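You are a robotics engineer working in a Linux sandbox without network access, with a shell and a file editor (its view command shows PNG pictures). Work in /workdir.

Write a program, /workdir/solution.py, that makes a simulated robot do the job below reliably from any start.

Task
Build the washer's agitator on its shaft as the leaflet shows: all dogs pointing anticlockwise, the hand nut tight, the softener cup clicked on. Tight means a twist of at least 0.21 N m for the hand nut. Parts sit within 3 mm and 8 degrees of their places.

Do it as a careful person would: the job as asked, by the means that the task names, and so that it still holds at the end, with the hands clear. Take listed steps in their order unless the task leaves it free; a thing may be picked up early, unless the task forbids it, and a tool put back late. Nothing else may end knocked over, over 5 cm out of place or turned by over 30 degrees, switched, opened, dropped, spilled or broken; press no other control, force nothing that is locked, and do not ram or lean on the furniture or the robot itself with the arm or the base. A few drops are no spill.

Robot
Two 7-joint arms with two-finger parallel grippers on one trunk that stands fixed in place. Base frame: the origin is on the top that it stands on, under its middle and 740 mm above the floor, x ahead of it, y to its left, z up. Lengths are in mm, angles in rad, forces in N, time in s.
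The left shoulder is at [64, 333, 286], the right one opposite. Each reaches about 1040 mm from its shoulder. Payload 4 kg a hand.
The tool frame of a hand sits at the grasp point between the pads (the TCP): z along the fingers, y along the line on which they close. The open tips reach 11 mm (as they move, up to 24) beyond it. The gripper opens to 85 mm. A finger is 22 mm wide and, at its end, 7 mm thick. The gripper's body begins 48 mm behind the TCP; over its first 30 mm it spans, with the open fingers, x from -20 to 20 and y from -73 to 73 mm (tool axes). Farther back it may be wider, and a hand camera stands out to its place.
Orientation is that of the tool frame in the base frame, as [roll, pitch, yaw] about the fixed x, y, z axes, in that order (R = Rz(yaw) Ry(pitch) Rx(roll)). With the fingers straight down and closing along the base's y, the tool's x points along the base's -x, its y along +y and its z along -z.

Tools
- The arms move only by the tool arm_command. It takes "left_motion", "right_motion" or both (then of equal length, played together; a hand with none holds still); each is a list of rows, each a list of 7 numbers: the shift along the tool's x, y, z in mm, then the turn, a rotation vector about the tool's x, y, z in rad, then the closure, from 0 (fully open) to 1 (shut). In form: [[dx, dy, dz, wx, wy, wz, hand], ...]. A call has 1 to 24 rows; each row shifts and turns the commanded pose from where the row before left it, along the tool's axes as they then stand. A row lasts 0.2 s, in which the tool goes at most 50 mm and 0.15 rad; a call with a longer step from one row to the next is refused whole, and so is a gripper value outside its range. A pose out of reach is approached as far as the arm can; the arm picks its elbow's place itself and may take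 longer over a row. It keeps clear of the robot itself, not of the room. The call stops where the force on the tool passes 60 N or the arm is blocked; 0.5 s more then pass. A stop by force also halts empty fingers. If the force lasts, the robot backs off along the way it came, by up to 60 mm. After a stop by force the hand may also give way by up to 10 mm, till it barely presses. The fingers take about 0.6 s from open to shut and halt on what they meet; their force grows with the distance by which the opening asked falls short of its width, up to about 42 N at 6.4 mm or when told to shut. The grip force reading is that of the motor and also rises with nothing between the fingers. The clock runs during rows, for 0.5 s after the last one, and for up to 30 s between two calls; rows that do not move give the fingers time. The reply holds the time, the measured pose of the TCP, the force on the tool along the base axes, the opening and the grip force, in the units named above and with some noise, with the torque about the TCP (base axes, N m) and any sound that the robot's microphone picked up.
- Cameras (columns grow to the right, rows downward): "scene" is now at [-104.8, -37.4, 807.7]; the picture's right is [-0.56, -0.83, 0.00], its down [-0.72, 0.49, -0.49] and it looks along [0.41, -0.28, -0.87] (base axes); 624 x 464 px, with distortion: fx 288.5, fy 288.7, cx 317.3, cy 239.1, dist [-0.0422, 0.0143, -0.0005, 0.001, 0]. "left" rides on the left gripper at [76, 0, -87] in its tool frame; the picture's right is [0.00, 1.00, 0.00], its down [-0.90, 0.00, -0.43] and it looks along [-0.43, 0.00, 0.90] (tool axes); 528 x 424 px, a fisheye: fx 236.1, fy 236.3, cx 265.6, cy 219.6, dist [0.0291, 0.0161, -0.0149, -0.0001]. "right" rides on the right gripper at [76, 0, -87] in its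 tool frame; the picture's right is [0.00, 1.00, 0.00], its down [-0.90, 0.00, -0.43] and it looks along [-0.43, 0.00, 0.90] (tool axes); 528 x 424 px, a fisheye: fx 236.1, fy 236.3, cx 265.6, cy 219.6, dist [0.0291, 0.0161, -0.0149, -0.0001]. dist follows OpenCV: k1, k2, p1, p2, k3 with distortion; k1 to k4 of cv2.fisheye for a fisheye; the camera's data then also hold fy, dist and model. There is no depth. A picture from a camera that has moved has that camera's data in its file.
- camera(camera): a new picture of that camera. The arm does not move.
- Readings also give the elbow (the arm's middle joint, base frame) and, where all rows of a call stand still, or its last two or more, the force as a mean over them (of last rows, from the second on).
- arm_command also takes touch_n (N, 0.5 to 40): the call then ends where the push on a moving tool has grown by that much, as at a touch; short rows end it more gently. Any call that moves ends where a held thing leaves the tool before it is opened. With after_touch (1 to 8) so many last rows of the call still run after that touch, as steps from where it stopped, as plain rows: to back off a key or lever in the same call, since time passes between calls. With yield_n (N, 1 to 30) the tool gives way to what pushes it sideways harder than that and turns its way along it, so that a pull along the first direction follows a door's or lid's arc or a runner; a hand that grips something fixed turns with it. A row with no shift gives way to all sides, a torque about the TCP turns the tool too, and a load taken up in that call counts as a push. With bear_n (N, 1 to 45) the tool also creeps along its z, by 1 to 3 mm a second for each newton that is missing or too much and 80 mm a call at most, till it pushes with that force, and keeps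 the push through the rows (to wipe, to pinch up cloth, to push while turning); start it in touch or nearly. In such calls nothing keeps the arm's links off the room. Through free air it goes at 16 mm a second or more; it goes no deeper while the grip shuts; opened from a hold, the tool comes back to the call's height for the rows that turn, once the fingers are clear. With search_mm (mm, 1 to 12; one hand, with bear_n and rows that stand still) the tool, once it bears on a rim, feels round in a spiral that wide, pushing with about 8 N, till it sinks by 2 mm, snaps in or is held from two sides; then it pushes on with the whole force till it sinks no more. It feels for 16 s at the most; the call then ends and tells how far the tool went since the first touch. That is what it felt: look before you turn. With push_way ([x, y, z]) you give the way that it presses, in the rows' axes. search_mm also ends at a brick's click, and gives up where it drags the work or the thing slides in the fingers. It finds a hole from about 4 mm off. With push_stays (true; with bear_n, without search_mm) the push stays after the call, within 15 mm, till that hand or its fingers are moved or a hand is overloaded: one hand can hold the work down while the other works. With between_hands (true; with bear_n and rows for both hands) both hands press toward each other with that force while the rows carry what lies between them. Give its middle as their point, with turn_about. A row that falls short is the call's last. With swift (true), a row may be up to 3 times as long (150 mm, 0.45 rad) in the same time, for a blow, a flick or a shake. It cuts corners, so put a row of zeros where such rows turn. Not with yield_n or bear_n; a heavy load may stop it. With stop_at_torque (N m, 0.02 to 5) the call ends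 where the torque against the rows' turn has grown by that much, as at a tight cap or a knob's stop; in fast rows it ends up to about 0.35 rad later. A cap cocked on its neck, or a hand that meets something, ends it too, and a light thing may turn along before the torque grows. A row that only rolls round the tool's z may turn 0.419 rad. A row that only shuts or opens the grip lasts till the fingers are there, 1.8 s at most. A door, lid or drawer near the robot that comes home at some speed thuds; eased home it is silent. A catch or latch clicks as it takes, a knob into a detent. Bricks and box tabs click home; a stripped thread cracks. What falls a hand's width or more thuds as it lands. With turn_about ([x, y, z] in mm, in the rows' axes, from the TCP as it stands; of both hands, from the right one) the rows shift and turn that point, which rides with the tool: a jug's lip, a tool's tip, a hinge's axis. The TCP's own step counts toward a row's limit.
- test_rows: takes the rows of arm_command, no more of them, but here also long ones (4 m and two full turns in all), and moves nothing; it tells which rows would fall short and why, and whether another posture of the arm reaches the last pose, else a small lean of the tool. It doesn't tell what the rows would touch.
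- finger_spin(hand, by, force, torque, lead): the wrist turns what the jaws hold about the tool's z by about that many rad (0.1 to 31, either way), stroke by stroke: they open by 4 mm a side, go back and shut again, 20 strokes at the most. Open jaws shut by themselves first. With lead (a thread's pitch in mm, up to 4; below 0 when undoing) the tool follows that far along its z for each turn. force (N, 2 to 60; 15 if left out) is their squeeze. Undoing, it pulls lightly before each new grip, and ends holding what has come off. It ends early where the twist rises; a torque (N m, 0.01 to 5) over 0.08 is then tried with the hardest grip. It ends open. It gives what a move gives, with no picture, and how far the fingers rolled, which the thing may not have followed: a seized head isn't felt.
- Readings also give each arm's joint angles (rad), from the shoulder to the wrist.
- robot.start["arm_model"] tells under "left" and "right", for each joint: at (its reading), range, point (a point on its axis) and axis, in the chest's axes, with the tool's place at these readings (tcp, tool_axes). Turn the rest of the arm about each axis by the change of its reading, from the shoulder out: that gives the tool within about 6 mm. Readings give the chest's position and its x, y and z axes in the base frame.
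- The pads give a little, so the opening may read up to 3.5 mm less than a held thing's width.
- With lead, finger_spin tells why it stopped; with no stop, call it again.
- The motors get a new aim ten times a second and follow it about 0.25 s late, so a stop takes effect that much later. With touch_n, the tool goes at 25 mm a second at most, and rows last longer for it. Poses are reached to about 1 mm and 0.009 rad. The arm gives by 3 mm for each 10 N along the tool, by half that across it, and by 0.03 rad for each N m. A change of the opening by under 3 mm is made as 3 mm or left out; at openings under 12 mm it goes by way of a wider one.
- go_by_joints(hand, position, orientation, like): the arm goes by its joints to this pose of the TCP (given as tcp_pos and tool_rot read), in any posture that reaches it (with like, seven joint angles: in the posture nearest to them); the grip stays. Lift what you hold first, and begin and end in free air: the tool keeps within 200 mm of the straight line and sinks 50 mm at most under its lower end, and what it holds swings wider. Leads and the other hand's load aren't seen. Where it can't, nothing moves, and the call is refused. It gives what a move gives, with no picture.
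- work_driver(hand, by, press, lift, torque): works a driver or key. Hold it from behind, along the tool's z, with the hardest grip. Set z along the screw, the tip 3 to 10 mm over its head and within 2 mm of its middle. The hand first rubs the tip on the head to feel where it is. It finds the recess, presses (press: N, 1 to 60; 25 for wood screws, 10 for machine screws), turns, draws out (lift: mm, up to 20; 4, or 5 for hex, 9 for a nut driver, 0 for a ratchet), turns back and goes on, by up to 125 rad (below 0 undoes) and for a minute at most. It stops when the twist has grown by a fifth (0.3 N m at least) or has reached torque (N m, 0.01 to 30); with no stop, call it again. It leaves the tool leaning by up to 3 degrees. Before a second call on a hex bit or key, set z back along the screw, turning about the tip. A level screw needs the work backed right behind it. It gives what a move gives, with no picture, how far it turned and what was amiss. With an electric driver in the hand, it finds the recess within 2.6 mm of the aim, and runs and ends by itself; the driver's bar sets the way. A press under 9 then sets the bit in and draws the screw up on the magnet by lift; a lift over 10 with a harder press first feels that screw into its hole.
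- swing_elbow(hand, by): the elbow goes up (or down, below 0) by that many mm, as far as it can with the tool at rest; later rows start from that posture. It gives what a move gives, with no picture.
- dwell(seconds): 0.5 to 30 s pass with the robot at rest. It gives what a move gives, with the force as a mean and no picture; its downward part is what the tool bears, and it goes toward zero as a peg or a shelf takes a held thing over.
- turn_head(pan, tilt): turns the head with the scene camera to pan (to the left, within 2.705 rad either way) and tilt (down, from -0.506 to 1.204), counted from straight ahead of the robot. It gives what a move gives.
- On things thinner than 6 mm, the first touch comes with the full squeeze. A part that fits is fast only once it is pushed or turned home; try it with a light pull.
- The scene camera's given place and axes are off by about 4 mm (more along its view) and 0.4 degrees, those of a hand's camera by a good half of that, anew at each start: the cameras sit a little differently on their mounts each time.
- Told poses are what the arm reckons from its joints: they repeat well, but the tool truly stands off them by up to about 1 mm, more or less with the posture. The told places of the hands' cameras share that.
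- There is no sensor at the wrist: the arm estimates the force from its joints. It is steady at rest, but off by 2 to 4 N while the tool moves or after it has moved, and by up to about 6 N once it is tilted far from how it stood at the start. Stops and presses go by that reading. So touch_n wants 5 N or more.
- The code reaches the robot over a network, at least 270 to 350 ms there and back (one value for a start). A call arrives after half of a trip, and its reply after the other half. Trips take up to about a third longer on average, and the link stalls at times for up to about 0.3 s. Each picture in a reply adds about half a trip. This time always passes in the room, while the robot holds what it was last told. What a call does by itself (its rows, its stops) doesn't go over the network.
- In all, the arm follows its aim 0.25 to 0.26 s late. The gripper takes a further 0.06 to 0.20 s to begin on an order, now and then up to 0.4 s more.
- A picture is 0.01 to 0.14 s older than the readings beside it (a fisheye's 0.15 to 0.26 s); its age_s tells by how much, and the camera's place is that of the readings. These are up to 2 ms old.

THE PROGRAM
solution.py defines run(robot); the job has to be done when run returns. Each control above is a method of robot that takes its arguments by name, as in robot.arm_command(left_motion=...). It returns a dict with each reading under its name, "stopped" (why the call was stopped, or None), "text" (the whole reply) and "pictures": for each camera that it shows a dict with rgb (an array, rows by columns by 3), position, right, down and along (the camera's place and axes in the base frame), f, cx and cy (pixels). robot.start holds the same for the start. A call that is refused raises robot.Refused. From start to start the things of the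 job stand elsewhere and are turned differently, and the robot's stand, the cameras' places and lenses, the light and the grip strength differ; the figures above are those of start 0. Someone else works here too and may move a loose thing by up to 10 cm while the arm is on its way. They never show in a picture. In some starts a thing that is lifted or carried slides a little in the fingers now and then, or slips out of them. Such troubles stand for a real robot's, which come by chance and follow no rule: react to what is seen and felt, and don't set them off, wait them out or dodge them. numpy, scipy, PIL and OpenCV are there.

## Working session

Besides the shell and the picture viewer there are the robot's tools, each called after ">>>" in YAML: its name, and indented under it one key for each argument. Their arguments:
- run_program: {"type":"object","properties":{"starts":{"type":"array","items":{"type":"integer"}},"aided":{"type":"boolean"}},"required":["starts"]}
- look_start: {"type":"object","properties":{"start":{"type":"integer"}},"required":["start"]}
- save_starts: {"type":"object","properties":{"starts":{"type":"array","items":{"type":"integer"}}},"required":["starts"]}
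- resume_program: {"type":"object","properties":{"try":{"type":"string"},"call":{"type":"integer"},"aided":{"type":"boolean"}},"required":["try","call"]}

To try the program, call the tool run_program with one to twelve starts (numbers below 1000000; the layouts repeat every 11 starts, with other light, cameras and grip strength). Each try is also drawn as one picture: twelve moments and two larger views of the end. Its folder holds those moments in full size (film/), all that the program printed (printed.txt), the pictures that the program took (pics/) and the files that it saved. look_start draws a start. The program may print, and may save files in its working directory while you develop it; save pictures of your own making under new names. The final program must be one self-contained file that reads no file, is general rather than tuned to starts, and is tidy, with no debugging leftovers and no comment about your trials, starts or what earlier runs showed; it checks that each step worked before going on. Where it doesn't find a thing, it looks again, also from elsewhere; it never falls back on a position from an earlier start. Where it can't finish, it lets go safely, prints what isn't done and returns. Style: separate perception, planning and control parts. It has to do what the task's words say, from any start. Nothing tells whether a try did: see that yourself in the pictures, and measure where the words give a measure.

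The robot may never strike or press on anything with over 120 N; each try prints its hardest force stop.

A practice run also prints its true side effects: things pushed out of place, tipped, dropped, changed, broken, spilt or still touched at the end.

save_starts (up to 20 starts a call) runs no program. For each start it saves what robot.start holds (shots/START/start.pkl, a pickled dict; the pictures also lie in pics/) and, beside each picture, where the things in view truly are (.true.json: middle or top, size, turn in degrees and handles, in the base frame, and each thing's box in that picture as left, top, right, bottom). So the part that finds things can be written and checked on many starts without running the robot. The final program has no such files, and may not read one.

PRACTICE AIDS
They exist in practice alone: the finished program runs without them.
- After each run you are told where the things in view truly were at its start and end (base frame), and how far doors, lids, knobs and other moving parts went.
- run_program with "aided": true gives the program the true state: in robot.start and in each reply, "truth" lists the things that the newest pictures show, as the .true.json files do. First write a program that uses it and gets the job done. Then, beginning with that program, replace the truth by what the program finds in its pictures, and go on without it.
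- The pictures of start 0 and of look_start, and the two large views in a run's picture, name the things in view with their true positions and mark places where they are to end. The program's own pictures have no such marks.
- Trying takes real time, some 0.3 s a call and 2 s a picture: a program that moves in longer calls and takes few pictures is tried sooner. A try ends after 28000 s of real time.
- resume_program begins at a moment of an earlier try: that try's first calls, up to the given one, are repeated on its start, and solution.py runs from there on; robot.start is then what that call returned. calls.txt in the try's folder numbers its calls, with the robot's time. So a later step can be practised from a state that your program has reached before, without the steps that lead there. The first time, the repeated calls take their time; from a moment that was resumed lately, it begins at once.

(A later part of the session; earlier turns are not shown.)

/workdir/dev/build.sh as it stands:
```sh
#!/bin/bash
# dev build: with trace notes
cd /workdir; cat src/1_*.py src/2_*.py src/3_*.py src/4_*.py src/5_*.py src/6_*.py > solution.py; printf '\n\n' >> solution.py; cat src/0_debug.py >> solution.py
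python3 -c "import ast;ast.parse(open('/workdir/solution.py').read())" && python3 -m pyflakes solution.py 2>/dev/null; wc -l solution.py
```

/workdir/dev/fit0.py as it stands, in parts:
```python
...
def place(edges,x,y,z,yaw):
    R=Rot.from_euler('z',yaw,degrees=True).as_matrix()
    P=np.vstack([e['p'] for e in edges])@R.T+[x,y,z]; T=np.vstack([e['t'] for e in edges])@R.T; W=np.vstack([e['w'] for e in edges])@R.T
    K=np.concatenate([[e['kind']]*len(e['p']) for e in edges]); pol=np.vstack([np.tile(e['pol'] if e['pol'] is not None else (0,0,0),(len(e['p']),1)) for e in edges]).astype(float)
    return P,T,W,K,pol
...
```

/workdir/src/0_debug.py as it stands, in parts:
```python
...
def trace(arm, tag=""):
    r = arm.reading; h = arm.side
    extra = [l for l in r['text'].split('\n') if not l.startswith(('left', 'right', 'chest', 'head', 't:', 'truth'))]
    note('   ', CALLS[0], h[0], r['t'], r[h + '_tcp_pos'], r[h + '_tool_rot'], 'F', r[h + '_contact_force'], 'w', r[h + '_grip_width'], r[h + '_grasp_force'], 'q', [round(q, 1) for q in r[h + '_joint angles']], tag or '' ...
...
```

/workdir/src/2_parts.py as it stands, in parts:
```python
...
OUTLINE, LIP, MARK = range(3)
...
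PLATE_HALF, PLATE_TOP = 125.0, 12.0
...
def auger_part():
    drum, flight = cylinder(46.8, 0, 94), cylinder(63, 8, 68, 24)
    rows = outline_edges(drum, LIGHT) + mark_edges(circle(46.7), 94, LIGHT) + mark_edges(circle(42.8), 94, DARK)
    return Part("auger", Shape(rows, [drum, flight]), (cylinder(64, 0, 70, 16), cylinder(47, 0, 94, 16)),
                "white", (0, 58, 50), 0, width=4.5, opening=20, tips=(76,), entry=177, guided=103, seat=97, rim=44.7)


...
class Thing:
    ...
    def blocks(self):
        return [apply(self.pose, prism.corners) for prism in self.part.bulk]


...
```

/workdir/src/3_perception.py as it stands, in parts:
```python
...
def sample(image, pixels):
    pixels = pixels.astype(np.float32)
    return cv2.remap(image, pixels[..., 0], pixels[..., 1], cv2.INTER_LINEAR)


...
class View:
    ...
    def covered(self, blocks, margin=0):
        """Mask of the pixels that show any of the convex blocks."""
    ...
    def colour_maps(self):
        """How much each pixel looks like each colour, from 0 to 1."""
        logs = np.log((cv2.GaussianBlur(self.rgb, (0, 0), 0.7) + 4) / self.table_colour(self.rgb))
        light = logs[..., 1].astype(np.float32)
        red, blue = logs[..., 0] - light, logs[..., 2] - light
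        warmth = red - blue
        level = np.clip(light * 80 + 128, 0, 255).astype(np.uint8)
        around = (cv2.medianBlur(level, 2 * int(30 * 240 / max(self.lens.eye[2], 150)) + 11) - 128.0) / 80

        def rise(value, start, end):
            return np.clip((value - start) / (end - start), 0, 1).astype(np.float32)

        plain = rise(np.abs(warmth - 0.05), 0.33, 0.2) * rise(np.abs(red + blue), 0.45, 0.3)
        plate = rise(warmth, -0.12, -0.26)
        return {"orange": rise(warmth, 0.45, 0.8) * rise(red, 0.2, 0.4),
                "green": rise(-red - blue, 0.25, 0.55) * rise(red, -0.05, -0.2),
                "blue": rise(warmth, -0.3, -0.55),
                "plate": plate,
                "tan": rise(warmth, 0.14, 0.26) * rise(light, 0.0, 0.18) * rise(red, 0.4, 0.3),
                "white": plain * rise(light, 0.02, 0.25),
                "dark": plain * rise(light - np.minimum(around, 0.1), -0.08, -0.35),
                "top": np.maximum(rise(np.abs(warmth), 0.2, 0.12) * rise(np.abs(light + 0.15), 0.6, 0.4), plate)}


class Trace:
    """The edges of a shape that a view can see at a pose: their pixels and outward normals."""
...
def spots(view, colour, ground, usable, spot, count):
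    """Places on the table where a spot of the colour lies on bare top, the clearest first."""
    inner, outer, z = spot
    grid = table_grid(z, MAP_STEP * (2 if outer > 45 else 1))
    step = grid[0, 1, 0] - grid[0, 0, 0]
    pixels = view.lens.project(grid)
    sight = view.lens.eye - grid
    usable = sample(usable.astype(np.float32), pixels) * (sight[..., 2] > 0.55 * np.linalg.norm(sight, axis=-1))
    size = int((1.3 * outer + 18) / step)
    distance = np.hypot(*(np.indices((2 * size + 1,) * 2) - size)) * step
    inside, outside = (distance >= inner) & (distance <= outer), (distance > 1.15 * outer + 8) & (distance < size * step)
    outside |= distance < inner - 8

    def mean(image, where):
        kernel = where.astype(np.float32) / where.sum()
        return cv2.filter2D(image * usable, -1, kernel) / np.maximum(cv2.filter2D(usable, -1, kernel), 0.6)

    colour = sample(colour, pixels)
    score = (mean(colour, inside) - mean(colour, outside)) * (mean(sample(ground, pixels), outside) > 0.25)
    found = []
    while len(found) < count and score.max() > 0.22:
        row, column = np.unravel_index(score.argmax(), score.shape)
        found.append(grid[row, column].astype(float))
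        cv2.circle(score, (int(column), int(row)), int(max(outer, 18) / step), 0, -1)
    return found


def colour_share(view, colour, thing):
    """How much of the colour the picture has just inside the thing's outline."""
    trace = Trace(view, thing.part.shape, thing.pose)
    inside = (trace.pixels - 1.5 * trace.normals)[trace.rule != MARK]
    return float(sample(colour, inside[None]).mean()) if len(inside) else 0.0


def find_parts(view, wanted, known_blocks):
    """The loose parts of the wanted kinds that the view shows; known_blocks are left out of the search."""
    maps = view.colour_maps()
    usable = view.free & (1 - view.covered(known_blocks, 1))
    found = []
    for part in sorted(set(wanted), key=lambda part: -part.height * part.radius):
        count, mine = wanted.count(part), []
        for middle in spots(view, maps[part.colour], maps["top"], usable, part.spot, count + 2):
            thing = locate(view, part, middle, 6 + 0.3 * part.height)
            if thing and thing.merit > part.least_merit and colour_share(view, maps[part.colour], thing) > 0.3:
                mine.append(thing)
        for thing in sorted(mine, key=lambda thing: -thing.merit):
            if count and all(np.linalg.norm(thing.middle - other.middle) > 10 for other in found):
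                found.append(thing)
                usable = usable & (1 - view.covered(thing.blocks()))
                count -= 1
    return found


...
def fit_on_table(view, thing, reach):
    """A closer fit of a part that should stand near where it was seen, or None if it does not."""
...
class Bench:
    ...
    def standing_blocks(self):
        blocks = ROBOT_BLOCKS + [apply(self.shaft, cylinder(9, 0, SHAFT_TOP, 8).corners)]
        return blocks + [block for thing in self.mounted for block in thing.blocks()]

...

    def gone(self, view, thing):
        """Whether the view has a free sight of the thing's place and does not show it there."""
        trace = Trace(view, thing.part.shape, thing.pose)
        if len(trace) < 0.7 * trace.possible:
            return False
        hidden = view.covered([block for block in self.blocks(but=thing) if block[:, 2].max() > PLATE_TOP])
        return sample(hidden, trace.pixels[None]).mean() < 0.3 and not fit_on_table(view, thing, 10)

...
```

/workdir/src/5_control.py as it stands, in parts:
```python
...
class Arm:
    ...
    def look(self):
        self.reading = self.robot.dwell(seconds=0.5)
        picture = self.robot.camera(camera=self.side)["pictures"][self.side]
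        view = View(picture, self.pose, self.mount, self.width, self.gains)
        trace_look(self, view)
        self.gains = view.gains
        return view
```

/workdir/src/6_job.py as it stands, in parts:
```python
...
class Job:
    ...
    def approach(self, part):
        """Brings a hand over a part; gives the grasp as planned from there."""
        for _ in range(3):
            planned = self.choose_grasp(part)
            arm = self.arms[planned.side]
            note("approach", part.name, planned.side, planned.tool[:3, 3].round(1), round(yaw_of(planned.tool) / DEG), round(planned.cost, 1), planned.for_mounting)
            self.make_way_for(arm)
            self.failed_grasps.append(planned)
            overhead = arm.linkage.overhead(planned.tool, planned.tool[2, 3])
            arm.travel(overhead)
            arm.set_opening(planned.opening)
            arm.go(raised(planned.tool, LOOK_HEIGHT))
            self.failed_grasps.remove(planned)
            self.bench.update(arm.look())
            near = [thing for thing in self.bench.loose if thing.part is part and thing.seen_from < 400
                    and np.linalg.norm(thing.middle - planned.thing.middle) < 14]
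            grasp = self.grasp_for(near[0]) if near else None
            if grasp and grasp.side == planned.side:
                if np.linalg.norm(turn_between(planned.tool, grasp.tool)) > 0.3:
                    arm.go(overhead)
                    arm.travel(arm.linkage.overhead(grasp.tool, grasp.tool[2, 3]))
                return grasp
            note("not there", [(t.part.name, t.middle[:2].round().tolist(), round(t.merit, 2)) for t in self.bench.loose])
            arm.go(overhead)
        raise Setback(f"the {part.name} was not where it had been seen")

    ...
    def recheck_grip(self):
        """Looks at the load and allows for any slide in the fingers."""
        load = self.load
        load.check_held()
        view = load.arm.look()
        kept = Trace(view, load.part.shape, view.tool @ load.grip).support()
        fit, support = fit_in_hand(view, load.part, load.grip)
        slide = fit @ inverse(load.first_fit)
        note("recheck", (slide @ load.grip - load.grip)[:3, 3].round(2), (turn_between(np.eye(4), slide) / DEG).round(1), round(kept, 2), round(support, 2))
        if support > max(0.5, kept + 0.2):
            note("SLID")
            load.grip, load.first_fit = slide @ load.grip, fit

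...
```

View /workdir/tmp/a.png

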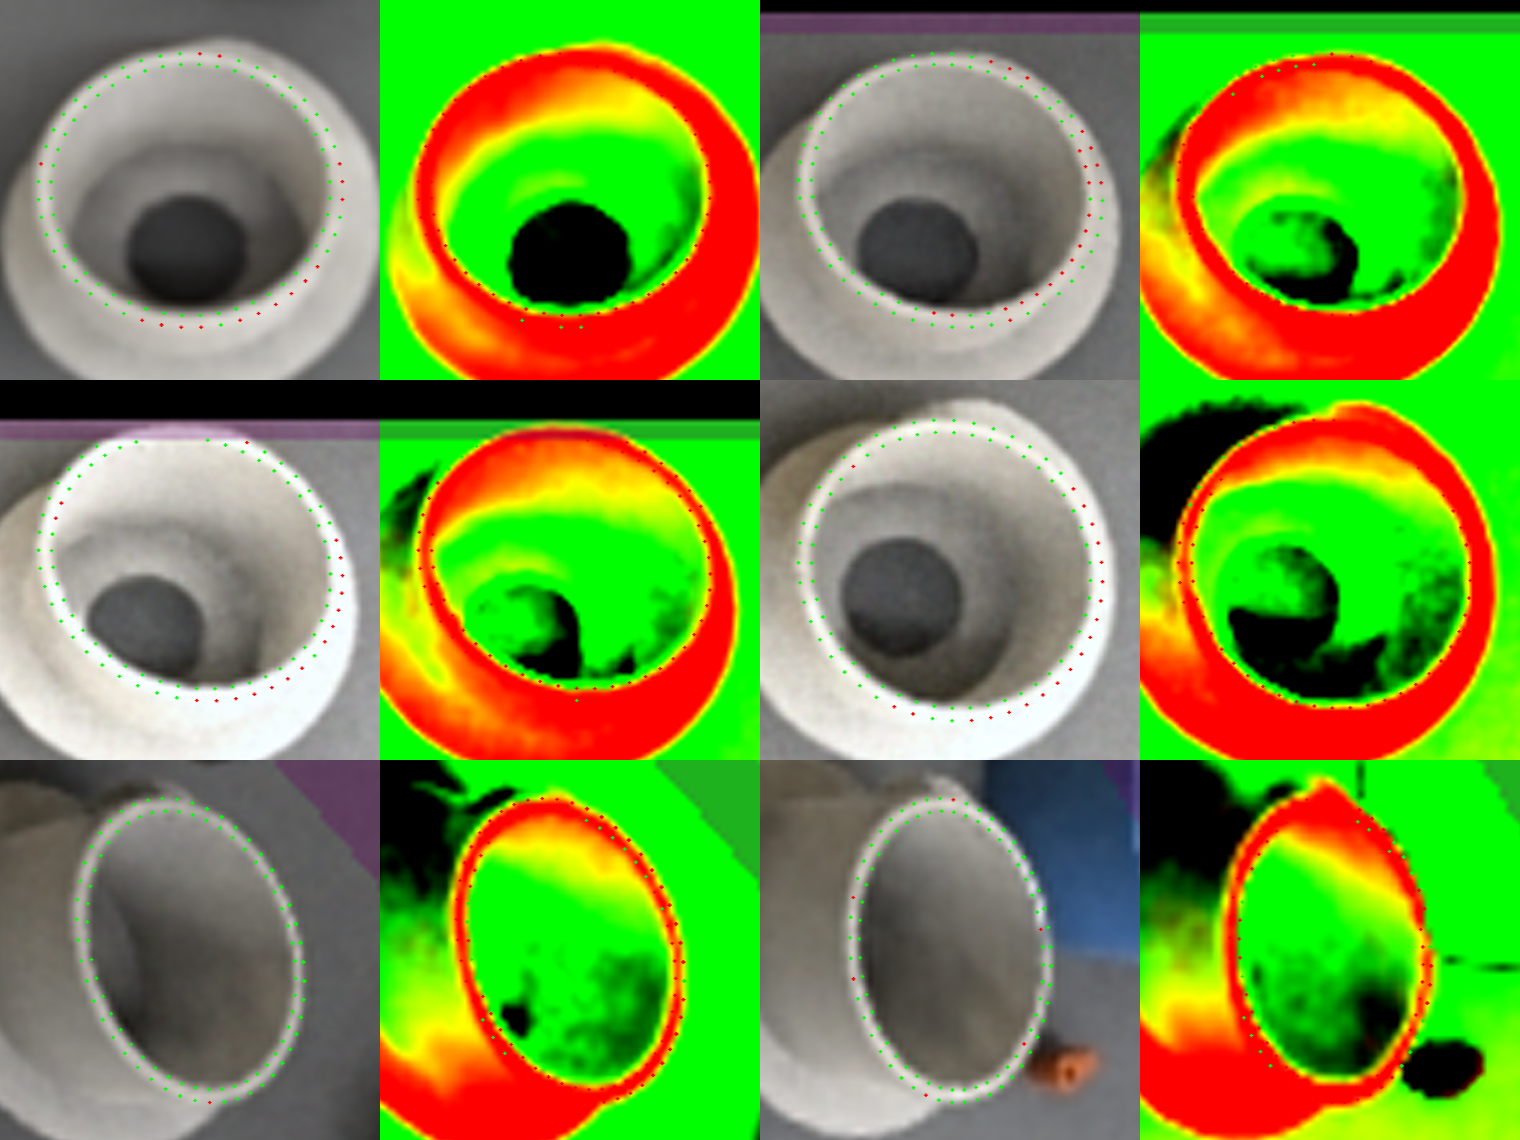

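```bash
cd /workdir; cat > dev/ed.py <<'E'
def sub(f,a,b):
    f='/workdir/src/'+[x for x in __import__('os').listdir('/workdir/src') if x.startswith(str(f))][0]
    s=open(f).read(); assert s.count(a)==1,(f,a,s.count(a)); open(f,'w').write(s.replace(a,b))
def between(f,a,b,new):
    f='/workdir/src/'+[x for x in __import__('os').listdir('/workdir/src') if x.startswith(str(f))][0]
    s=open(f).read(); i=s.index(a); j=s.index(b,i) if b else len(s); open(f,'w').write(s[:i]+new+s[j:])
E
cd dev; python3 - <<'E'
from ed import *
sub(3,'''    inside = (trace.pixels - 1.5 * trace.normals)[trace.rule != MARK]
''','''    inside = (trace.pixels - trace.normals)[trace.contrast @ thing.part.shape.contrast[0] > 0.9]
''')
sub(3,'rise(warmth, 0.45, 0.8) * rise(red, 0.2, 0.4)','rise(warmth, 0.2, 0.5) * rise(red, 0.13, 0.28)')
sub(3,'rise(warmth, 0.14, 0.26) * rise(light, 0.0, 0.18) * rise(red, 0.4, 0.3)','rise(warmth, 0.08, 0.2) * rise(light, 0.0, 0.18) * rise(red, 0.3, 0.2)')
sub(2,'(0, 58, 50)','(36, 58, 70)')
sub(3,'part.spot, count + 2)','part.spot, count + 4)')
sub(3,'''    outside |= distance < inner - 8
''','''    outside |= distance < inner - 10
''')
E
time python3 t16.py | cut -c1-100
```

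```text
miss 11 left softener cup [ 0.36 -0.28  0.19 -0.47] 517
miss 18 left drive cam [ 0.41 -0.01 -0.13  0.12] 488
miss 25 right dog [ 0.24  0.37 -0.2   0.57] 832
thrust ring 82 hit 1.0 {'light': [-0.87, -0.77, -0.58, -0.19, -0.16], 'red': [-0.02, -0.02, 0.0, 0.0
auger 32 hit 1.0 {'light': [0.46, 0.48, 0.55, 0.63, 0.65], 'red': [-0.03, -0.01, 0.02, 0.04, 0.04], 
drive cam 68 hit 0.99 {'light': [0.24, 0.28, 0.4, 0.51, 0.57], 'red': [-0.01, 0.06, 0.1, 0.12, 0.13]
dog 228 hit 1.0 {'light': [-0.26, -0.14, 0.08, 0.3, 0.41], 'red': [0.2, 0.32, 0.54, 0.68, 0.71], 'bl
retainer 85 hit 1.0 {'light': [0.06, 0.08, 0.13, 0.31, 0.34], 'red': [-0.51, -0.5, -0.48, -0.35, -0.
hand nut 78 hit 1.0 {'light': [-1.05, -0.76, -0.42, -0.2, -0.14], 'red': [-0.02, -0.02, -0.0, 0.02, 
softener cup 29 hit 0.97 {'light': [0.1, 0.11, 0.22, 0.48, 0.57], 'red': [-0.49, -0.49, -0.44, -0.25
vaned base 38 hit 1.0 {'light': [0.37, 0.44, 0.51, 0.59, 0.62], 'red': [0.0, 0.01, 0.03, 0.04, 0.04]
real	1m25.473s
user	1m25.864s
sys	0m2.014s
```

```bash
cd /workdir/dev; python3 - <<'E'
from ed import *
between(3,'    def gone(self, view, thing):',None,'''    def in_sight(self, view, thing):
        """Whether nothing known stands between the camera and the thing's place."""
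        trace = Trace(view, thing.part.shape, thing.pose)
        if len(trace) < 0.7 * trace.possible:
            return False
        hidden = view.covered([block for block in self.blocks(but=thing) if block[:, 2].max() > PLATE_TOP])
        return sample(hidden, trace.pixels[None]).mean() < 0.3

    def update(self, view):
        """Takes in the loose parts that the view shows and forgets those that have gone."""
        sightings = find_parts(view, self.due, self.standing_blocks())
        for thing in [thing for thing in self.loose if self.in_sight(view, thing)]:
            fit = fit_on_table(view, thing, 10)
            if fit is None:
                self.loose.remove(thing)
            elif fit.merit > thing.part.least_merit:
                sightings.append(fit)
        for thing in sightings:
            thing.seen_from = float(np.linalg.norm(thing.middle - view.lens.eye))
            rivals = [other for other in self.loose if np.linalg.norm((other.middle - thing.middle)[:2]) < 14]
            if all(thing.credit > other.credit for other in rivals):
                self.loose = [other for other in self.loose if other not in rivals] + [thing]
                self.places_seen += [thing.middle] * (thing.merit > 0.8)
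''')
sub(6,'''            self.bench.update(arm.look())
            near =''','''            planned.thing.seen_from = 1000
            self.bench.update(arm.look())
            near =''')
sub(6,'''        if support > max(0.5, kept + 0.2):''','''        if support > max(0.5, kept + 0.3):''')
E
bash build.sh
```

```text
1421 solution.py
```

>>> run_program:
  starts: [13,14,16,17,18,19,20,21]
  aided: true

```text
start 13: the program ran to its end; ended at 877 s after 400 calls; force stops 0; side effects: none; picture: runs/025_start13/film.png
truly, at the start (base frame, mm): vaned base middle [196.0, -531.0, 83.0], turned -179.0 degrees; thrust ring middle [377.0, -250.0, 4.0], turned 72.0 degrees; spiral auger middle [242.0, 17.0, 47.0], turned 91.0 degrees; drive cam middle [407.0, -9.0, 12.0], turned 87.0 degrees; agitator dog middle [390.0, -124.0, 9.0], turned -91.0 degrees; agitator dog middle [317.0, -77.0, 9.0], turned 88.0 degrees; agitator dog middle [25.0, -208.0, 9.0], turned 118.0 degrees; agitator dog middle [358.0, 93.0, 9.0], turned 139.0 degrees; dog retainer middle [367.0, -478.0, 8.0], turned -154.0 degrees; hand nut middle [411.0, -346.0, 9.0], turned -134.0 degrees; softener cup middle [140.0, 195.0, 48.0], turned 142.0 degrees
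truly, at the end (base frame, mm): vaned base middle [200.0, -250.0, 95.0], turned -90.0 degrees; thrust ring middle [201.0, -249.0, 93.0], turned 85.0 degrees; spiral auger middle [201.0, -250.0, 144.0], turned 61.0 degrees; agitator dog middle [231.0, -243.0, 192.0], turned 1.0 degrees; softener cup middle [201.0, -250.0, 232.0], turned 97.0 degrees
Trying again: the dog had to be set down.
The agitator is built.
calls 400

start 14: the program ran to its end; ended at 836 s after 383 calls; force stops 0; side effects: none; picture: runs/025_start14/film.png
truly, at the start (base frame, mm): vaned base middle [165.0, -662.0, 83.0], turned 125.0 degrees; thrust ring middle [410.0, -284.0, 4.0], turned 130.0 degrees; spiral auger middle [143.0, -9.0, 47.0], turned 75.0 degrees; drive cam middle [375.0, -30.0, 12.0], turned -21.0 degrees; agitator dog middle [420.0, 94.0, 9.0], turned -39.0 degrees; agitator dog middle [341.0, 123.0, 9.0], turned 106.0 degrees; agitator dog middle [249.0, -42.0, 9.0], turned 9.0 degrees; agitator dog middle [392.0, 185.0, 9.0], turned -180.0 degrees; dog retainer middle [387.0, -425.0, 8.0], turned 17.0 degrees; hand nut middle [390.0, -169.0, 9.0], turned -172.0 degrees; softener cup middle [8.0, 138.0, 48.0], turned 0.0 degrees
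truly, at the end (base frame, mm): vaned base middle [200.0, -250.0, 95.0], turned -90.0 degrees; thrust ring middle [201.0, -250.0, 93.0], turned 142.0 degrees; spiral auger middle [201.0, -250.0, 144.0], turned 29.0 degrees; drive cam middle [199.0, -250.0, 189.0], turned 0.0 degrees; agitator dog middle [231.0, -243.0, 192.0], turned -2.0 degrees; agitator dog middle [168.0, -257.0, 192.0], turned -176.0 degrees; agitator dog middle [206.0, -282.0, 192.0], turned -99.0 degrees; agitator dog middle [193.0, -217.0, 192.0], turned 83.0 degrees; dog retainer middle [201.0, -250.0, 209.0], turned 62.0 degrees; hand nut middle [200.0, -250.0, 226.0], turned 158.0 degrees; softener cup middle [201.0, -250.0, 232.0], turned -67.0 degrees
Trying again: the fingers did not close on the dog.
The agitator is built.
calls 383

start 16: the program ran to its end; ended at 450 s after 268 calls; force stops 0; side effects: none; picture: runs/025_start16/film.png
truly, at the start (base frame, mm): vaned base middle [205.0, -593.0, 83.0], turned -146.0 degrees; thrust ring middle [360.0, -354.0, 4.0], turned 2.0 degrees; spiral auger middle [130.0, -38.0, 47.0], turned 87.0 degrees; drive cam middle [361.0, -70.0, 12.0], turned -74.0 degrees; agitator dog middle [320.0, 158.0, 9.0], turned -22.0 degrees; agitator dog middle [233.0, -72.0, 9.0], turned 1.0 degrees; agitator dog middle [368.0, -268.0, 9.0], turned 170.0 degrees; agitator dog middle [234.0, -115.0, 9.0], turned 99.0 degrees; dog retainer middle [428.0, -520.0, 8.0], turned 14.0 degrees; hand nut middle [402.0, -169.0, 9.0], turned -39.0 degrees; softener cup middle [165.0, 180.0, 48.0], turned -9.0 degrees
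truly, at the end (base frame, mm): vaned base middle [200.0, -250.0, 95.0], turned -91.0 degrees; thrust ring middle [201.0, -250.0, 93.0], turned 33.0 degrees; spiral auger middle [201.0, -250.0, 144.0], turned 43.0 degrees; drive cam middle [199.0, -250.0, 189.0], turned -90.0 degrees; agitator dog middle [207.0, -281.0, 192.0], turned -91.0 degrees; agitator dog middle [231.0, -242.0, 192.0], turned 0.0 degrees; agitator dog middle [368.0, -268.0, 9.0], turned 170.0 degrees; agitator dog middle [234.0, -115.0, 9.0], turned 99.0 degrees; dog retainer middle [428.0, -520.0, 8.0], turned 14.0 degrees; hand nut middle [402.0, -169.0, 9.0], turned -39.0 degrees; softener cup middle [165.0, 180.0, 48.0], turned -9.0 degrees
Trying again: the dog was not where it had been seen.
Trying again: the dog was not where it had been seen.
Trying again: the dog was not where it had been seen.
Stopped: the dog could not be mounted. Not mounted: dog, dog, retainer, hand nut, softener cup.
calls 268

start 17: the program ran to its end; ended at 852 s after 381 calls; force stops 0; side effects: none; picture: runs/025_start17/film.png
truly, at the start (base frame, mm): vaned base middle [197.0, -617.0, 83.0], turned -38.0 degrees; thrust ring middle [399.0, -327.0, 4.0], turned 79.0 degrees; spiral auger middle [60.0, 146.0, 47.0], turned 24.0 degrees; drive cam middle [312.0, -41.0, 12.0], turned -152.0 degrees; agitator dog middle [393.0, -179.0, 9.0], turned -138.0 degrees; agitator dog middle [406.0, -39.0, 9.0], turned -32.0 degrees; agitator dog middle [379.0, -224.0, 9.0], turned 121.0 degrees; agitator dog middle [318.0, 133.0, 9.0], turned -94.0 degrees; dog retainer middle [406.0, -446.0, 8.0], turned -12.0 degrees; hand nut middle [82.0, -74.0, 9.0], turned -141.0 degrees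; softener cup middle [221.0, 105.0, 48.0], turned -10.0 degrees
truly, at the end (base frame, mm): vaned base middle [200.0, -250.0, 95.0], turned 90.0 degrees; thrust ring middle [201.0, -250.0, 93.0], turned 105.0 degrees; spiral auger middle [200.0, -250.0, 144.0], turned -36.0 degrees; drive cam middle [201.0, -250.0, 189.0], turned 180.0 degrees; agitator dog middle [169.0, -257.0, 192.0], turned 177.0 degrees; agitator dog middle [208.0, -282.0, 192.0], turned -92.0 degrees; agitator dog middle [193.0, -219.0, 192.0], turned 91.0 degrees; agitator dog middle [232.0, -243.0, 192.0], turned -1.0 degrees; dog retainer middle [201.0, -250.0, 209.0], turned 33.0 degrees; hand nut middle [200.0, -250.0, 226.0], turned -126.0 degrees; softener cup middle [200.0, -250.0, 232.0], turned -56.0 degrees
Trying again: the hand nut had to be set down.
The agitator is built.
calls 381

start 18: the program ran to its end; ended at 850 s after 373 calls; force stops 0; side effects: none; picture: runs/025_start18/film.png
truly, at the start (base frame, mm): vaned base middle [182.0, -548.0, 83.0], turned 146.0 degrees; thrust ring middle [391.0, -313.0, 4.0], turned 47.0 degrees; spiral auger middle [193.0, 15.0, 47.0], turned 82.0 degrees; drive cam middle [408.0, 29.0, 12.0], turned -17.0 degrees; agitator dog middle [358.0, -75.0, 9.0], turned -13.0 degrees; agitator dog middle [355.0, 164.0, 9.0], turned 73.0 degrees; agitator dog middle [209.0, 170.0, 9.0], turned 32.0 degrees; agitator dog middle [392.0, 227.0, 9.0], turned 38.0 degrees; dog retainer middle [396.0, -446.0, 8.0], turned 124.0 degrees; hand nut middle [314.0, 41.0, 9.0], turned 133.0 degrees; softener cup middle [114.0, 170.0, 48.0], turned -19.0 degrees
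truly, at the end (base frame, mm): vaned base middle [200.0, -251.0, 95.0], turned -90.0 degrees; thrust ring middle [200.0, -250.0, 93.0], turned 70.0 degrees; spiral auger middle [200.0, -250.0, 144.0], turned 51.0 degrees; drive cam middle [201.0, -250.0, 189.0], turned 0.0 degrees; agitator dog middle [169.0, -258.0, 192.0], turned -179.0 degrees; agitator dog middle [193.0, -219.0, 192.0], turned 91.0 degrees; agitator dog middle [232.0, -243.0, 192.0], turned 1.0 degrees; agitator dog middle [208.0, -282.0, 192.0], turned -90.0 degrees; dog retainer middle [200.0, -249.0, 209.0], turned 168.0 degrees; hand nut middle [200.0, -250.0, 226.0], turned 67.0 degrees; softener cup middle [200.0, -250.0, 232.0], turned -64.0 degrees
Trying again: the fingers did not close on the auger.
The agitator is built.
calls 373

start 19: the program ran to its end; ended at 343 s after 190 calls; force stops 0; side effects: agitator cam on the floor; agitator dog on the floor; picture: runs/025_start19/film.png
truly, at the start (base frame, mm): vaned base middle [206.0, -544.0, 83.0], turned 99.0 degrees; thrust ring middle [394.0, -278.0, 4.0], turned 162.0 degrees; spiral auger middle [193.0, -77.0, 47.0], turned -73.0 degrees; drive cam middle [357.0, -29.0, 12.0], turned 16.0 degrees; agitator dog middle [396.0, -152.0, 9.0], turned -62.0 degrees; agitator dog middle [334.0, 75.0, 9.0], turned -130.0 degrees; agitator dog middle [311.0, 136.0, 9.0], turned -62.0 degrees; agitator dog middle [68.0, -62.0, 9.0], turned 179.0 degrees; dog retainer middle [395.0, -461.0, 8.0], turned -153.0 degrees; hand nut middle [402.0, 168.0, 9.0], turned 115.0 degrees; softener cup middle [122.0, 194.0, 48.0], turned 62.0 degrees
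truly, at the end (base frame, mm): vaned base middle [200.0, -250.0, 95.0], turned -178.0 degrees; thrust ring middle [200.0, -249.0, 93.0], turned 170.0 degrees; spiral auger middle [200.0, -249.0, 144.0], turned -118.0 degrees; drive cam middle [-208.0, 1774.0, -728.0], turned -130.0 degrees; agitator dog middle [1102.0, 381.0, -735.0], turned 159.0 degrees; agitator dog middle [334.0, 75.0, 9.0], turned -130.0 degrees; agitator dog middle [311.0, 136.0, 9.0], turned -62.0 degrees; agitator dog middle [68.0, -62.0, 9.0], turned 179.0 degrees; dog retainer middle [395.0, -461.0, 8.0], turned -153.0 degrees; hand nut middle [402.0, 168.0, 9.0], turned 115.0 degrees; softener cup middle [122.0, 194.0, 48.0], turned 62.0 degrees
Trying again: the fingers did not close on the drive cam.
Trying again: the arm did not get where it was sent.
Trying again: the drive cam was not found.
Stopped: the drive cam could not be mounted. Not mounted: drive cam, dog, dog, dog, dog, retainer, hand nut, softener cup.
calls 190

start 20: the program ran to its end; ended at 807 s after 370 calls; force stops 0; side effects: none; picture: runs/025_start20/film.png
truly, at the start (base frame, mm): vaned base middle [165.0, -526.0, 83.0], turned 177.0 degrees; thrust ring middle [399.0, -286.0, 4.0], turned 17.0 degrees; spiral auger middle [152.0, -24.0, 47.0], turned 95.0 degrees; drive cam middle [340.0, -35.0, 12.0], turned -62.0 degrees; agitator dog middle [357.0, 105.0, 9.0], turned -8.0 degrees; agitator dog middle [348.0, 179.0, 9.0], turned -146.0 degrees; agitator dog middle [356.0, -121.0, 9.0], turned -49.0 degrees; agitator dog middle [278.0, 79.0, 9.0], turned 50.0 degrees; dog retainer middle [357.0, -398.0, 8.0], turned 16.0 degrees; hand nut middle [381.0, -209.0, 9.0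], turned 174.0 degrees; softener cup middle [180.0, 170.0, 48.0], turned 15.0 degrees
truly, at the end (base frame, mm): vaned base middle [200.0, -250.0, 95.0], turned -89.0 degrees; thrust ring middle [200.0, -250.0, 93.0], turned 34.0 degrees; spiral auger middle [200.0, -251.0, 144.0], turned 65.0 degrees; drive cam middle [201.0, -250.0, 189.0], turned -90.0 degrees; agitator dog middle [208.0, -281.0, 192.0], turned -89.0 degrees; agitator dog middle [194.0, -219.0, 192.0], turned 90.0 degrees; agitator dog middle [169.0, -257.0, 192.0], turned 178.0 degrees; agitator dog middle [232.0, -243.0, 192.0], turned 0.0 degrees; dog retainer middle [200.0, -250.0, 209.0], turned 62.0 degrees; hand nut middle [200.0, -250.0, 226.0], turned 154.0 degrees; softener cup middle [200.0, -251.0, 232.0], turned -30.0 degrees
The agitator is built.
calls 370

start 21: the program ran to its end; ended at 871 s after 404 calls; force stops 1, the hardest at 60 N; side effects: none; picture: runs/025_start21/film.png
truly, at the start (base frame, mm): vaned base middle [188.0, -579.0, 83.0], turned 164.0 degrees; thrust ring middle [395.0, -275.0, 4.0], turned 166.0 degrees; spiral auger middle [140.0, -3.0, 47.0], turned 89.0 degrees; drive cam middle [363.0, -62.0, 12.0], turned 166.0 degrees; agitator dog middle [359.0, 147.0, 9.0], turned 24.0 degrees; agitator dog middle [261.0, 37.0, 9.0], turned 40.0 degrees; agitator dog middle [282.0, 158.0, 9.0], turned 56.0 degrees; agitator dog middle [206.0, -101.0, 9.0], turned 94.0 degrees; dog retainer middle [403.0, -519.0, 8.0], turned -129.0 degrees; hand nut middle [272.0, -56.0, 9.0], turned -70.0 degrees; softener cup middle [121.0, 194.0, 48.0], turned 163.0 degrees
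truly, at the end (base frame, mm): vaned base middle [200.0, -250.0, 95.0], turned -90.0 degrees; thrust ring middle [200.0, -249.0, 93.0], turned -179.0 degrees; spiral auger middle [200.0, -250.0, 144.0], turned 50.0 degrees; drive cam middle [200.0, -251.0, 189.0], turned 180.0 degrees; agitator dog middle [208.0, -281.0, 192.0], turned -87.0 degrees; agitator dog middle [232.0, -243.0, 192.0], turned 1.0 degrees; agitator dog middle [169.0, -258.0, 192.0], turned -180.0 degrees; agitator dog middle [194.0, -219.0, 192.0], turned 91.0 degrees; dog retainer middle [201.0, -250.0, 209.0], turned -69.0 degrees; hand nut middle [200.0, -250.0, 226.0], turned -113.0 degrees; softener cup middle [200.0, -249.0, 232.0], turned 133.0 degrees
Trying again: the arm did not get where it was sent.
Trying again: the arm did not get where it was sent.
The agitator is built.
calls 404
```

```bash
cd /workdir; for s in 19 21; do echo == $s; grep -B12 -A4 SETBACK runs/025_start$s/trace.txt | sed 's/ q \[[^]]*\]//' | cut -c1-190 | head -70; done; echo == 16;  grep -v '^    ' runs/025_start16/trace.txt | tail -22 | head -6 | cut -c1-250
```

```text
== 19
    123 r 223.7 [360.1, -30.8, 302.4] [-3.138, 0.0, 0.78] F [0.3, 0.9, -1.0] w 14.8 0.1 joints
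    124 r 225.3 [359.8, -30.4, 302.7] [-3.138, -0.002, 0.789] F [1.4, 0.3, -0.8] w 34.8 0.1 
    125 r 227.0 [360.0, -30.7, 137.6] [-3.138, 0.0, 0.79] F [-1.0, -1.0, -0.7] w 34.8 0.0 
    look 127
    128 r 230.7 [360.0, -30.7, 137.6] [-3.138, -0.002, 0.79] F [-1.0, 0.0, -1.1] w 34.8 0.1 
    129 r 231.8 [357.1, -30.3, 137.7] [-3.138, -0.004, 0.79] F [-1.4, -1.2, -0.2] w 34.8 0.0 
    130 r 235.6 [356.4, -30.4, 60.6] [-3.138, -0.002, 0.79] F [-1.1, -0.2, -0.2] w 34.8 0.1 {'touch_n': 8.0}
    131 r 236.7 [357.1, -29.2, 60.9] [-3.138, -0.002, 0.79] F [-0.2, -0.6, 0.4] w 34.8 0.1 
    132 r 237.7 [358.1, -30.0, 60.8] [-3.138, -0.004, 0.79] F [-0.3, 0.0, 0.1] w 34.8 0.1 
    133 r 238.7 [357.0, -29.4, 60.7] [-3.138, -0.004, 0.79] F [-0.7, -0.3, 0.1] w 34.8 0.0 
    134 r 240.7 [356.7, -29.6, 37.8] [-3.138, -0.002, 0.79] F [-0.5, -0.1, -1.1] w 34.8 0.1 {'touch_n': 8.0}
    135 r 242.3 [356.8, -29.6, 37.8] [-3.138, -0.002, 0.782] F [-0.3, -0.3, -0.8] w 0.0 23.8 
SETBACK the fingers did not close on the drive cam
    136 r 243.7 [356.7, -29.6, 37.8] [-3.138, -0.002, 0.782] F [-0.2, -0.2, -0.7] w 12.0 0.1 
    137 r 247.1 [356.6, -30.1, 295.9] [-3.138, -0.004, 0.78] F [-0.5, -0.4, 0.0] w 12.0 0.0 
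    138 l 248.1 [299.8, 599.9, 399.8] [-3.14, 0.0, 0.782] F [1.7, -1.2, -0.1] w 85.2 0.1 
map [('softener cup', [124.0, 194.0], 0.84), ('dog', [-197.0, -576.0], 0.64), ('dog', [396.0, -152.0], 0.97), ('retainer', [394.0, -464.0], 1.0), ('dog', [68.0, -62.0], 0.95), ('dog', [312.0
--
    look 149
    150 r 267.4 [405.2, 42.7, 138.1] [-3.14, 0.004, 0.791] F [-1.7, 0.1, 0.4] w 34.8 0.1 
    151 r 268.4 [404.2, 43.3, 137.9] [-3.14, 0.004, 0.791] F [-2.4, -1.9, -0.7] w 34.8 0.1 
    152 r 272.3 [404.1, 42.4, 59.9] [-3.14, 0.004, 0.791] F [-1.5, 0.3, -1.4] w 34.8 0.0 {'touch_n': 8.0}
    153 r 274.5 [404.3, 42.8, 38.1] [-3.14, 0.004, 0.791] F [-0.8, -0.4, -0.5] w 34.8 0.1 {'touch_n': 8.0}
    154 r 276.1 [404.2, 42.7, 38.0] [-3.14, 0.003, 0.782] F [-1.2, 0.1, -1.3] w 24.0 28.6 
    look 156
grip drive cam [ 0.27 -0.22 38.  ] 27.9 0.76 moved [-0.27  0.26]
    157 r 279.1 [404.5, 43.2, 58.2] [-3.14, 0.001, 0.782] F [-0.3, -0.4, -1.2] w 24.0 28.9 
    158 r 281.7 [404.5, 42.4, 304.2] [-3.14, 0.0, 0.789] F [-0.5, 1.0, -2.7] w 24.0 28.5 
    159 r 284.8 [273.1, -209.9, 302.6] [3.141, 0.002, 0.485] F [0.4, 1.0, -1.4] w 24.0 28.6 joints
    160 r 286.2 [201.2, -250.0, 303.3] [3.141, -0.003, 0.486] F [-0.1, -1.6, -1.1] w 0.0 23.8  heard: thud stopped in row 3 (right hand): the held thing left the tool; the commanded pose is 
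SETBACK the arm did not get where it was sent
    161 r 287.6 [201.5, -249.7, 303.1] [3.141, 0.0, 0.485] F [0.5, -1.1, -0.4] w 12.0 0.0  heard: thud, thud, thud, thud
    162 r 288.6 [201.5, -249.7, 303.2] [3.141, 0.0, 0.485] F [0.5, -1.1, -0.3] w 12.0 0.0 
    163 l 289.7 [299.8, 599.9, 399.8] [-3.14, 0.0, 0.782] F [1.7, -1.1, 0.0] w 85.2 0.1 
    164 r 291.7 [250.7, -199.7, 399.8] [-3.141, -0.002, 0.264] F [-1.0, -1.5, -1.8] w 12.0 0.0 joints
--
    look 172
    173 r 310.6 [330.3, -399.8, 380.3] [3.138, 0.003, -0.178] F [0.1, -0.8, -1.5] w 12.0 0.1 joints
    look 175
    176 r 316.6 [340.0, -59.8, 379.3] [-3.14, 0.003, 0.787] F [-1.5, -1.5, -1.6] w 12.0 0.1 joints
    look 178
    179 r 321.1 [229.3, 130.0, 380.8] [3.14, -0.004, 1.569] F [-1.6, -0.4, 0.4] w 12.0 0.0 joints
    look 181
    182 r 325.9 [129.5, -60.5, 400.0] [3.14, 0.001, 1.918] F [0.0, -0.5, -0.7] w 12.0 0.0 joints
    look 184
    185 r 335.7 [119.9, -560.0, 419.6] [-3.142, 0.005, -1.222] F [0.6, 0.9, -1.3] w 12.0 0.0 joints
    look 187
map [('retainer', [394.0, -464.0], 1.0), ('dog', [68.0, -62.0], 0.95), ('dog', [312.0, 136.0], 0.97), ('dog', [335.0, 75.0], 1.0), ('hand nut', [402.0, 168.0], 0.97), ('softener cup', [124.0
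SETBACK the drive cam was not found
    188 r 338.9 [120.0, -560.1, 419.6] [-3.142, 0.005, -1.222] F [0.7, 0.9, -1.2] w 12.0 0.1 
    189 l 340.0 [299.9, 599.9, 399.8] [-3.14, 0.0, 0.782] F [0.6, -0.4, -0.4] w 85.2 0.1 
    190 r 342.3 [330.7, -580.0, 419.8] [-3.142, -0.002, -0.787] F [0.2, 0.0, -2.1] w 12.0 0.1 joints
== 21
    90 r 175.0 [183.0, -15.2, 365.3] [-3.141, 0.004, 1.311] F [1.3, -0.5, 1.2] w 20.1 0.1 
    91 r 176.7 [183.2, -15.3, 200.3] [3.142, 0.007, 1.311] F [0.0, -1.4, 1.9] w 20.1 0.1 
    look 93
    94 r 180.7 [183.2, -15.3, 200.5] [3.141, 0.004, 1.311] F [0.1, -1.4, 1.8] w 20.1 0.2 
    95 r 181.8 [183.2, -15.3, 200.5] [3.141, 0.004, 1.311] F [0.1, -1.3, 1.8] w 20.1 0.0 
    96 r 185.4 [183.1, -14.9, 130.4] [3.141, 0.004, 1.311] F [-0.3, -1.3, 2.3] w 20.1 0.1 {'touch_n': 8.0}
    97 r 187.9 [183.0, -15.2, 99.2] [3.141, 0.005, 1.311] F [0.6, 0.1, 1.5] w 20.1 0.0 {'touch_n': 8.0}
    98 r 189.5 [182.8, -15.6, 99.5] [3.141, 0.004, 1.311] F [0.5, -0.7, 3.3] w 5.3 36.8 
    look 100
grip auger [ -0.58 -44.72  99.48] 75.1 0.78 moved [-0.49 -1.25]
    101 r 192.7 [183.0, -15.7, 119.6] [3.138, 0.003, 1.311] F [0.0, -0.3, -0.9] w 5.3 37.2 
    102 r 195.6 [183.0, -14.7, 364.6] [3.141, 0.002, 1.311] F [-1.0, -1.2, 0.7] w 0.0 30.4  heard: thud stopped in row 9 (right hand): the held thing left the tool; the commanded pose is now
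SETBACK the arm did not get where it was sent
    103 r 197.0 [182.9, -14.8, 364.6] [3.141, 0.0, 1.311] F [-1.0, -1.4, 0.9] w 11.9 0.0 
    104 r 198.1 [182.9, -14.7, 364.6] [3.141, 0.0, 1.311] F [-1.1, -1.4, 0.9] w 11.9 0.0 
    105 l 199.1 [299.7, 600.1, 399.8] [3.138, 0.002, 0.78] F [1.3, -0.4, -0.2] w 85.1 0.0 
    106 r 201.5 [250.2, -200.2, 400.3] [3.14, -0.003, 0.258] F [1.1, -0.3, 1.4] w 11.9 0.0 joints
--
lowered drive cam [-0.4 -0.3  0.1] 177.1
    155 r 287.1 [199.2, -249.8, 215.2] [3.14, 0.001, 1.004] F [-1.6, -1.7, 1.2] w 33.7 0.0 
    156 r 288.7 [199.6, -249.7, 276.7] [3.14, 0.0, 1.004] F [-1.7, -0.4, -0.1] w 33.7 0.1 
    look 158
confirm drive cam [0.3 0.9 3.4] -0.3 0.92
    159 r 291.7 [199.2, -249.6, 295.8] [3.14, 0.001, 1.004] F [-0.7, 0.1, 0.6] w 33.7 0.0 
    160 r 293.7 [271.4, -208.5, 295.5] [3.14, 0.001, 1.004] F [-0.5, -1.4, 0.7] w 33.7 0.0 
map [('dog', [-194.0, -562.0], 0.76), ('retainer', [402.0, -521.0], 1.0), ('softener cup', [120.0, 194.0], 0.96), ('dog', [206.0, -102.0], 1.0), ('hand nut', [272.0, -57.0], 1.0), ('dog', [2
approach dog right [-197.4 -568.8   34.5] -119 0.3 True
    161 r 302.8 [-197.4, -569.2, 299.1] [3.142, 0.002, -2.073] F [0.0, -0.3, 1.4] w 33.7 0.0 joints
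    162 r 304.2 [-197.4, -569.1, 299.2] [3.142, 0.002, -2.073] F [-0.1, -0.3, 1.5] w 24.8 0.0 
    163 r 305.8 [-204.1, -571.8, 244.0] [-3.121, -0.026, -2.073] F [2.2, 0.5, 4.2] w 24.8 0.7  stops so far: 1, the hardest at 60 N stopped in row 4 (right hand): the force on the tool passe
SETBACK the arm did not get where it was sent
    164 r 307.4 [-203.6, -572.3, 294.9] [-3.13, -0.028, -2.073] F [1.0, 0.1, 0.2] w 24.8 0.0  stops so far: 1, the hardest at 60 N
    165 l 308.5 [299.7, 600.1, 399.7] [3.138, 0.002, 0.78] F [-0.3, -0.5, -2.3] w 85.1 0.1  stops so far: 1, the hardest at 60 N
map [('dog', [-194.0, -562.0], 0.76), ('retainer', [402.0, -521.0], 1.0), ('softener cup', [120.0, 194.0], 0.96), ('dog', [206.0, -102.0], 1.0), ('hand nut', [272.0, -57.0], 1.0), ('dog', [2
approach dog right [361.8 140.5  34.5] 114 1.0 True
== 16
not there [('dog', [368.0, -253.0], 0.82), ('dog', [368.0, -267.0], 0.91), ('retainer', [428.0, -521.0], 1.0), ('softener cup', [165.0, 180.0], 0.84), ('dog', [234.0, -116.0], 1.0), ('hand nut', [403.0, -168.0], 1.0)]
SETBACK the dog was not where it had been seen
map [('dog', [368.0, -253.0], 0.82), ('dog', [368.0, -267.0], 0.91), ('retainer', [428.0, -521.0], 1.0), ('softener cup', [165.0, 180.0], 0.84), ('dog', [234.0, -116.0], 1.0), ('hand nut', [403.0, -168.0], 1.0)]
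approach dog right [ 363.6 -246.7   34.5] -56 9.1 True
not there [('dog', [368.0, -253.0], 0.82), ('dog', [368.0, -267.0], 0.91), ('retainer', [428.0, -521.0], 1.0), ('softener cup', [165.0, 180.0], 0.84), ('dog', [234.0, -116.0], 1.0), ('hand nut', [402.0, -168.0], 1.0)]
map [('dog', [368.0, -253.0], 0.82), ('dog', [368.0, -267.0], 0.91), ('retainer', [428.0, -521.0], 1.0), ('softener cup', [165.0, 180.0], 0.84), ('dog', [234.0, -116.0], 1.0), ('hand nut', [402.0, -168.0], 1.0)]
```

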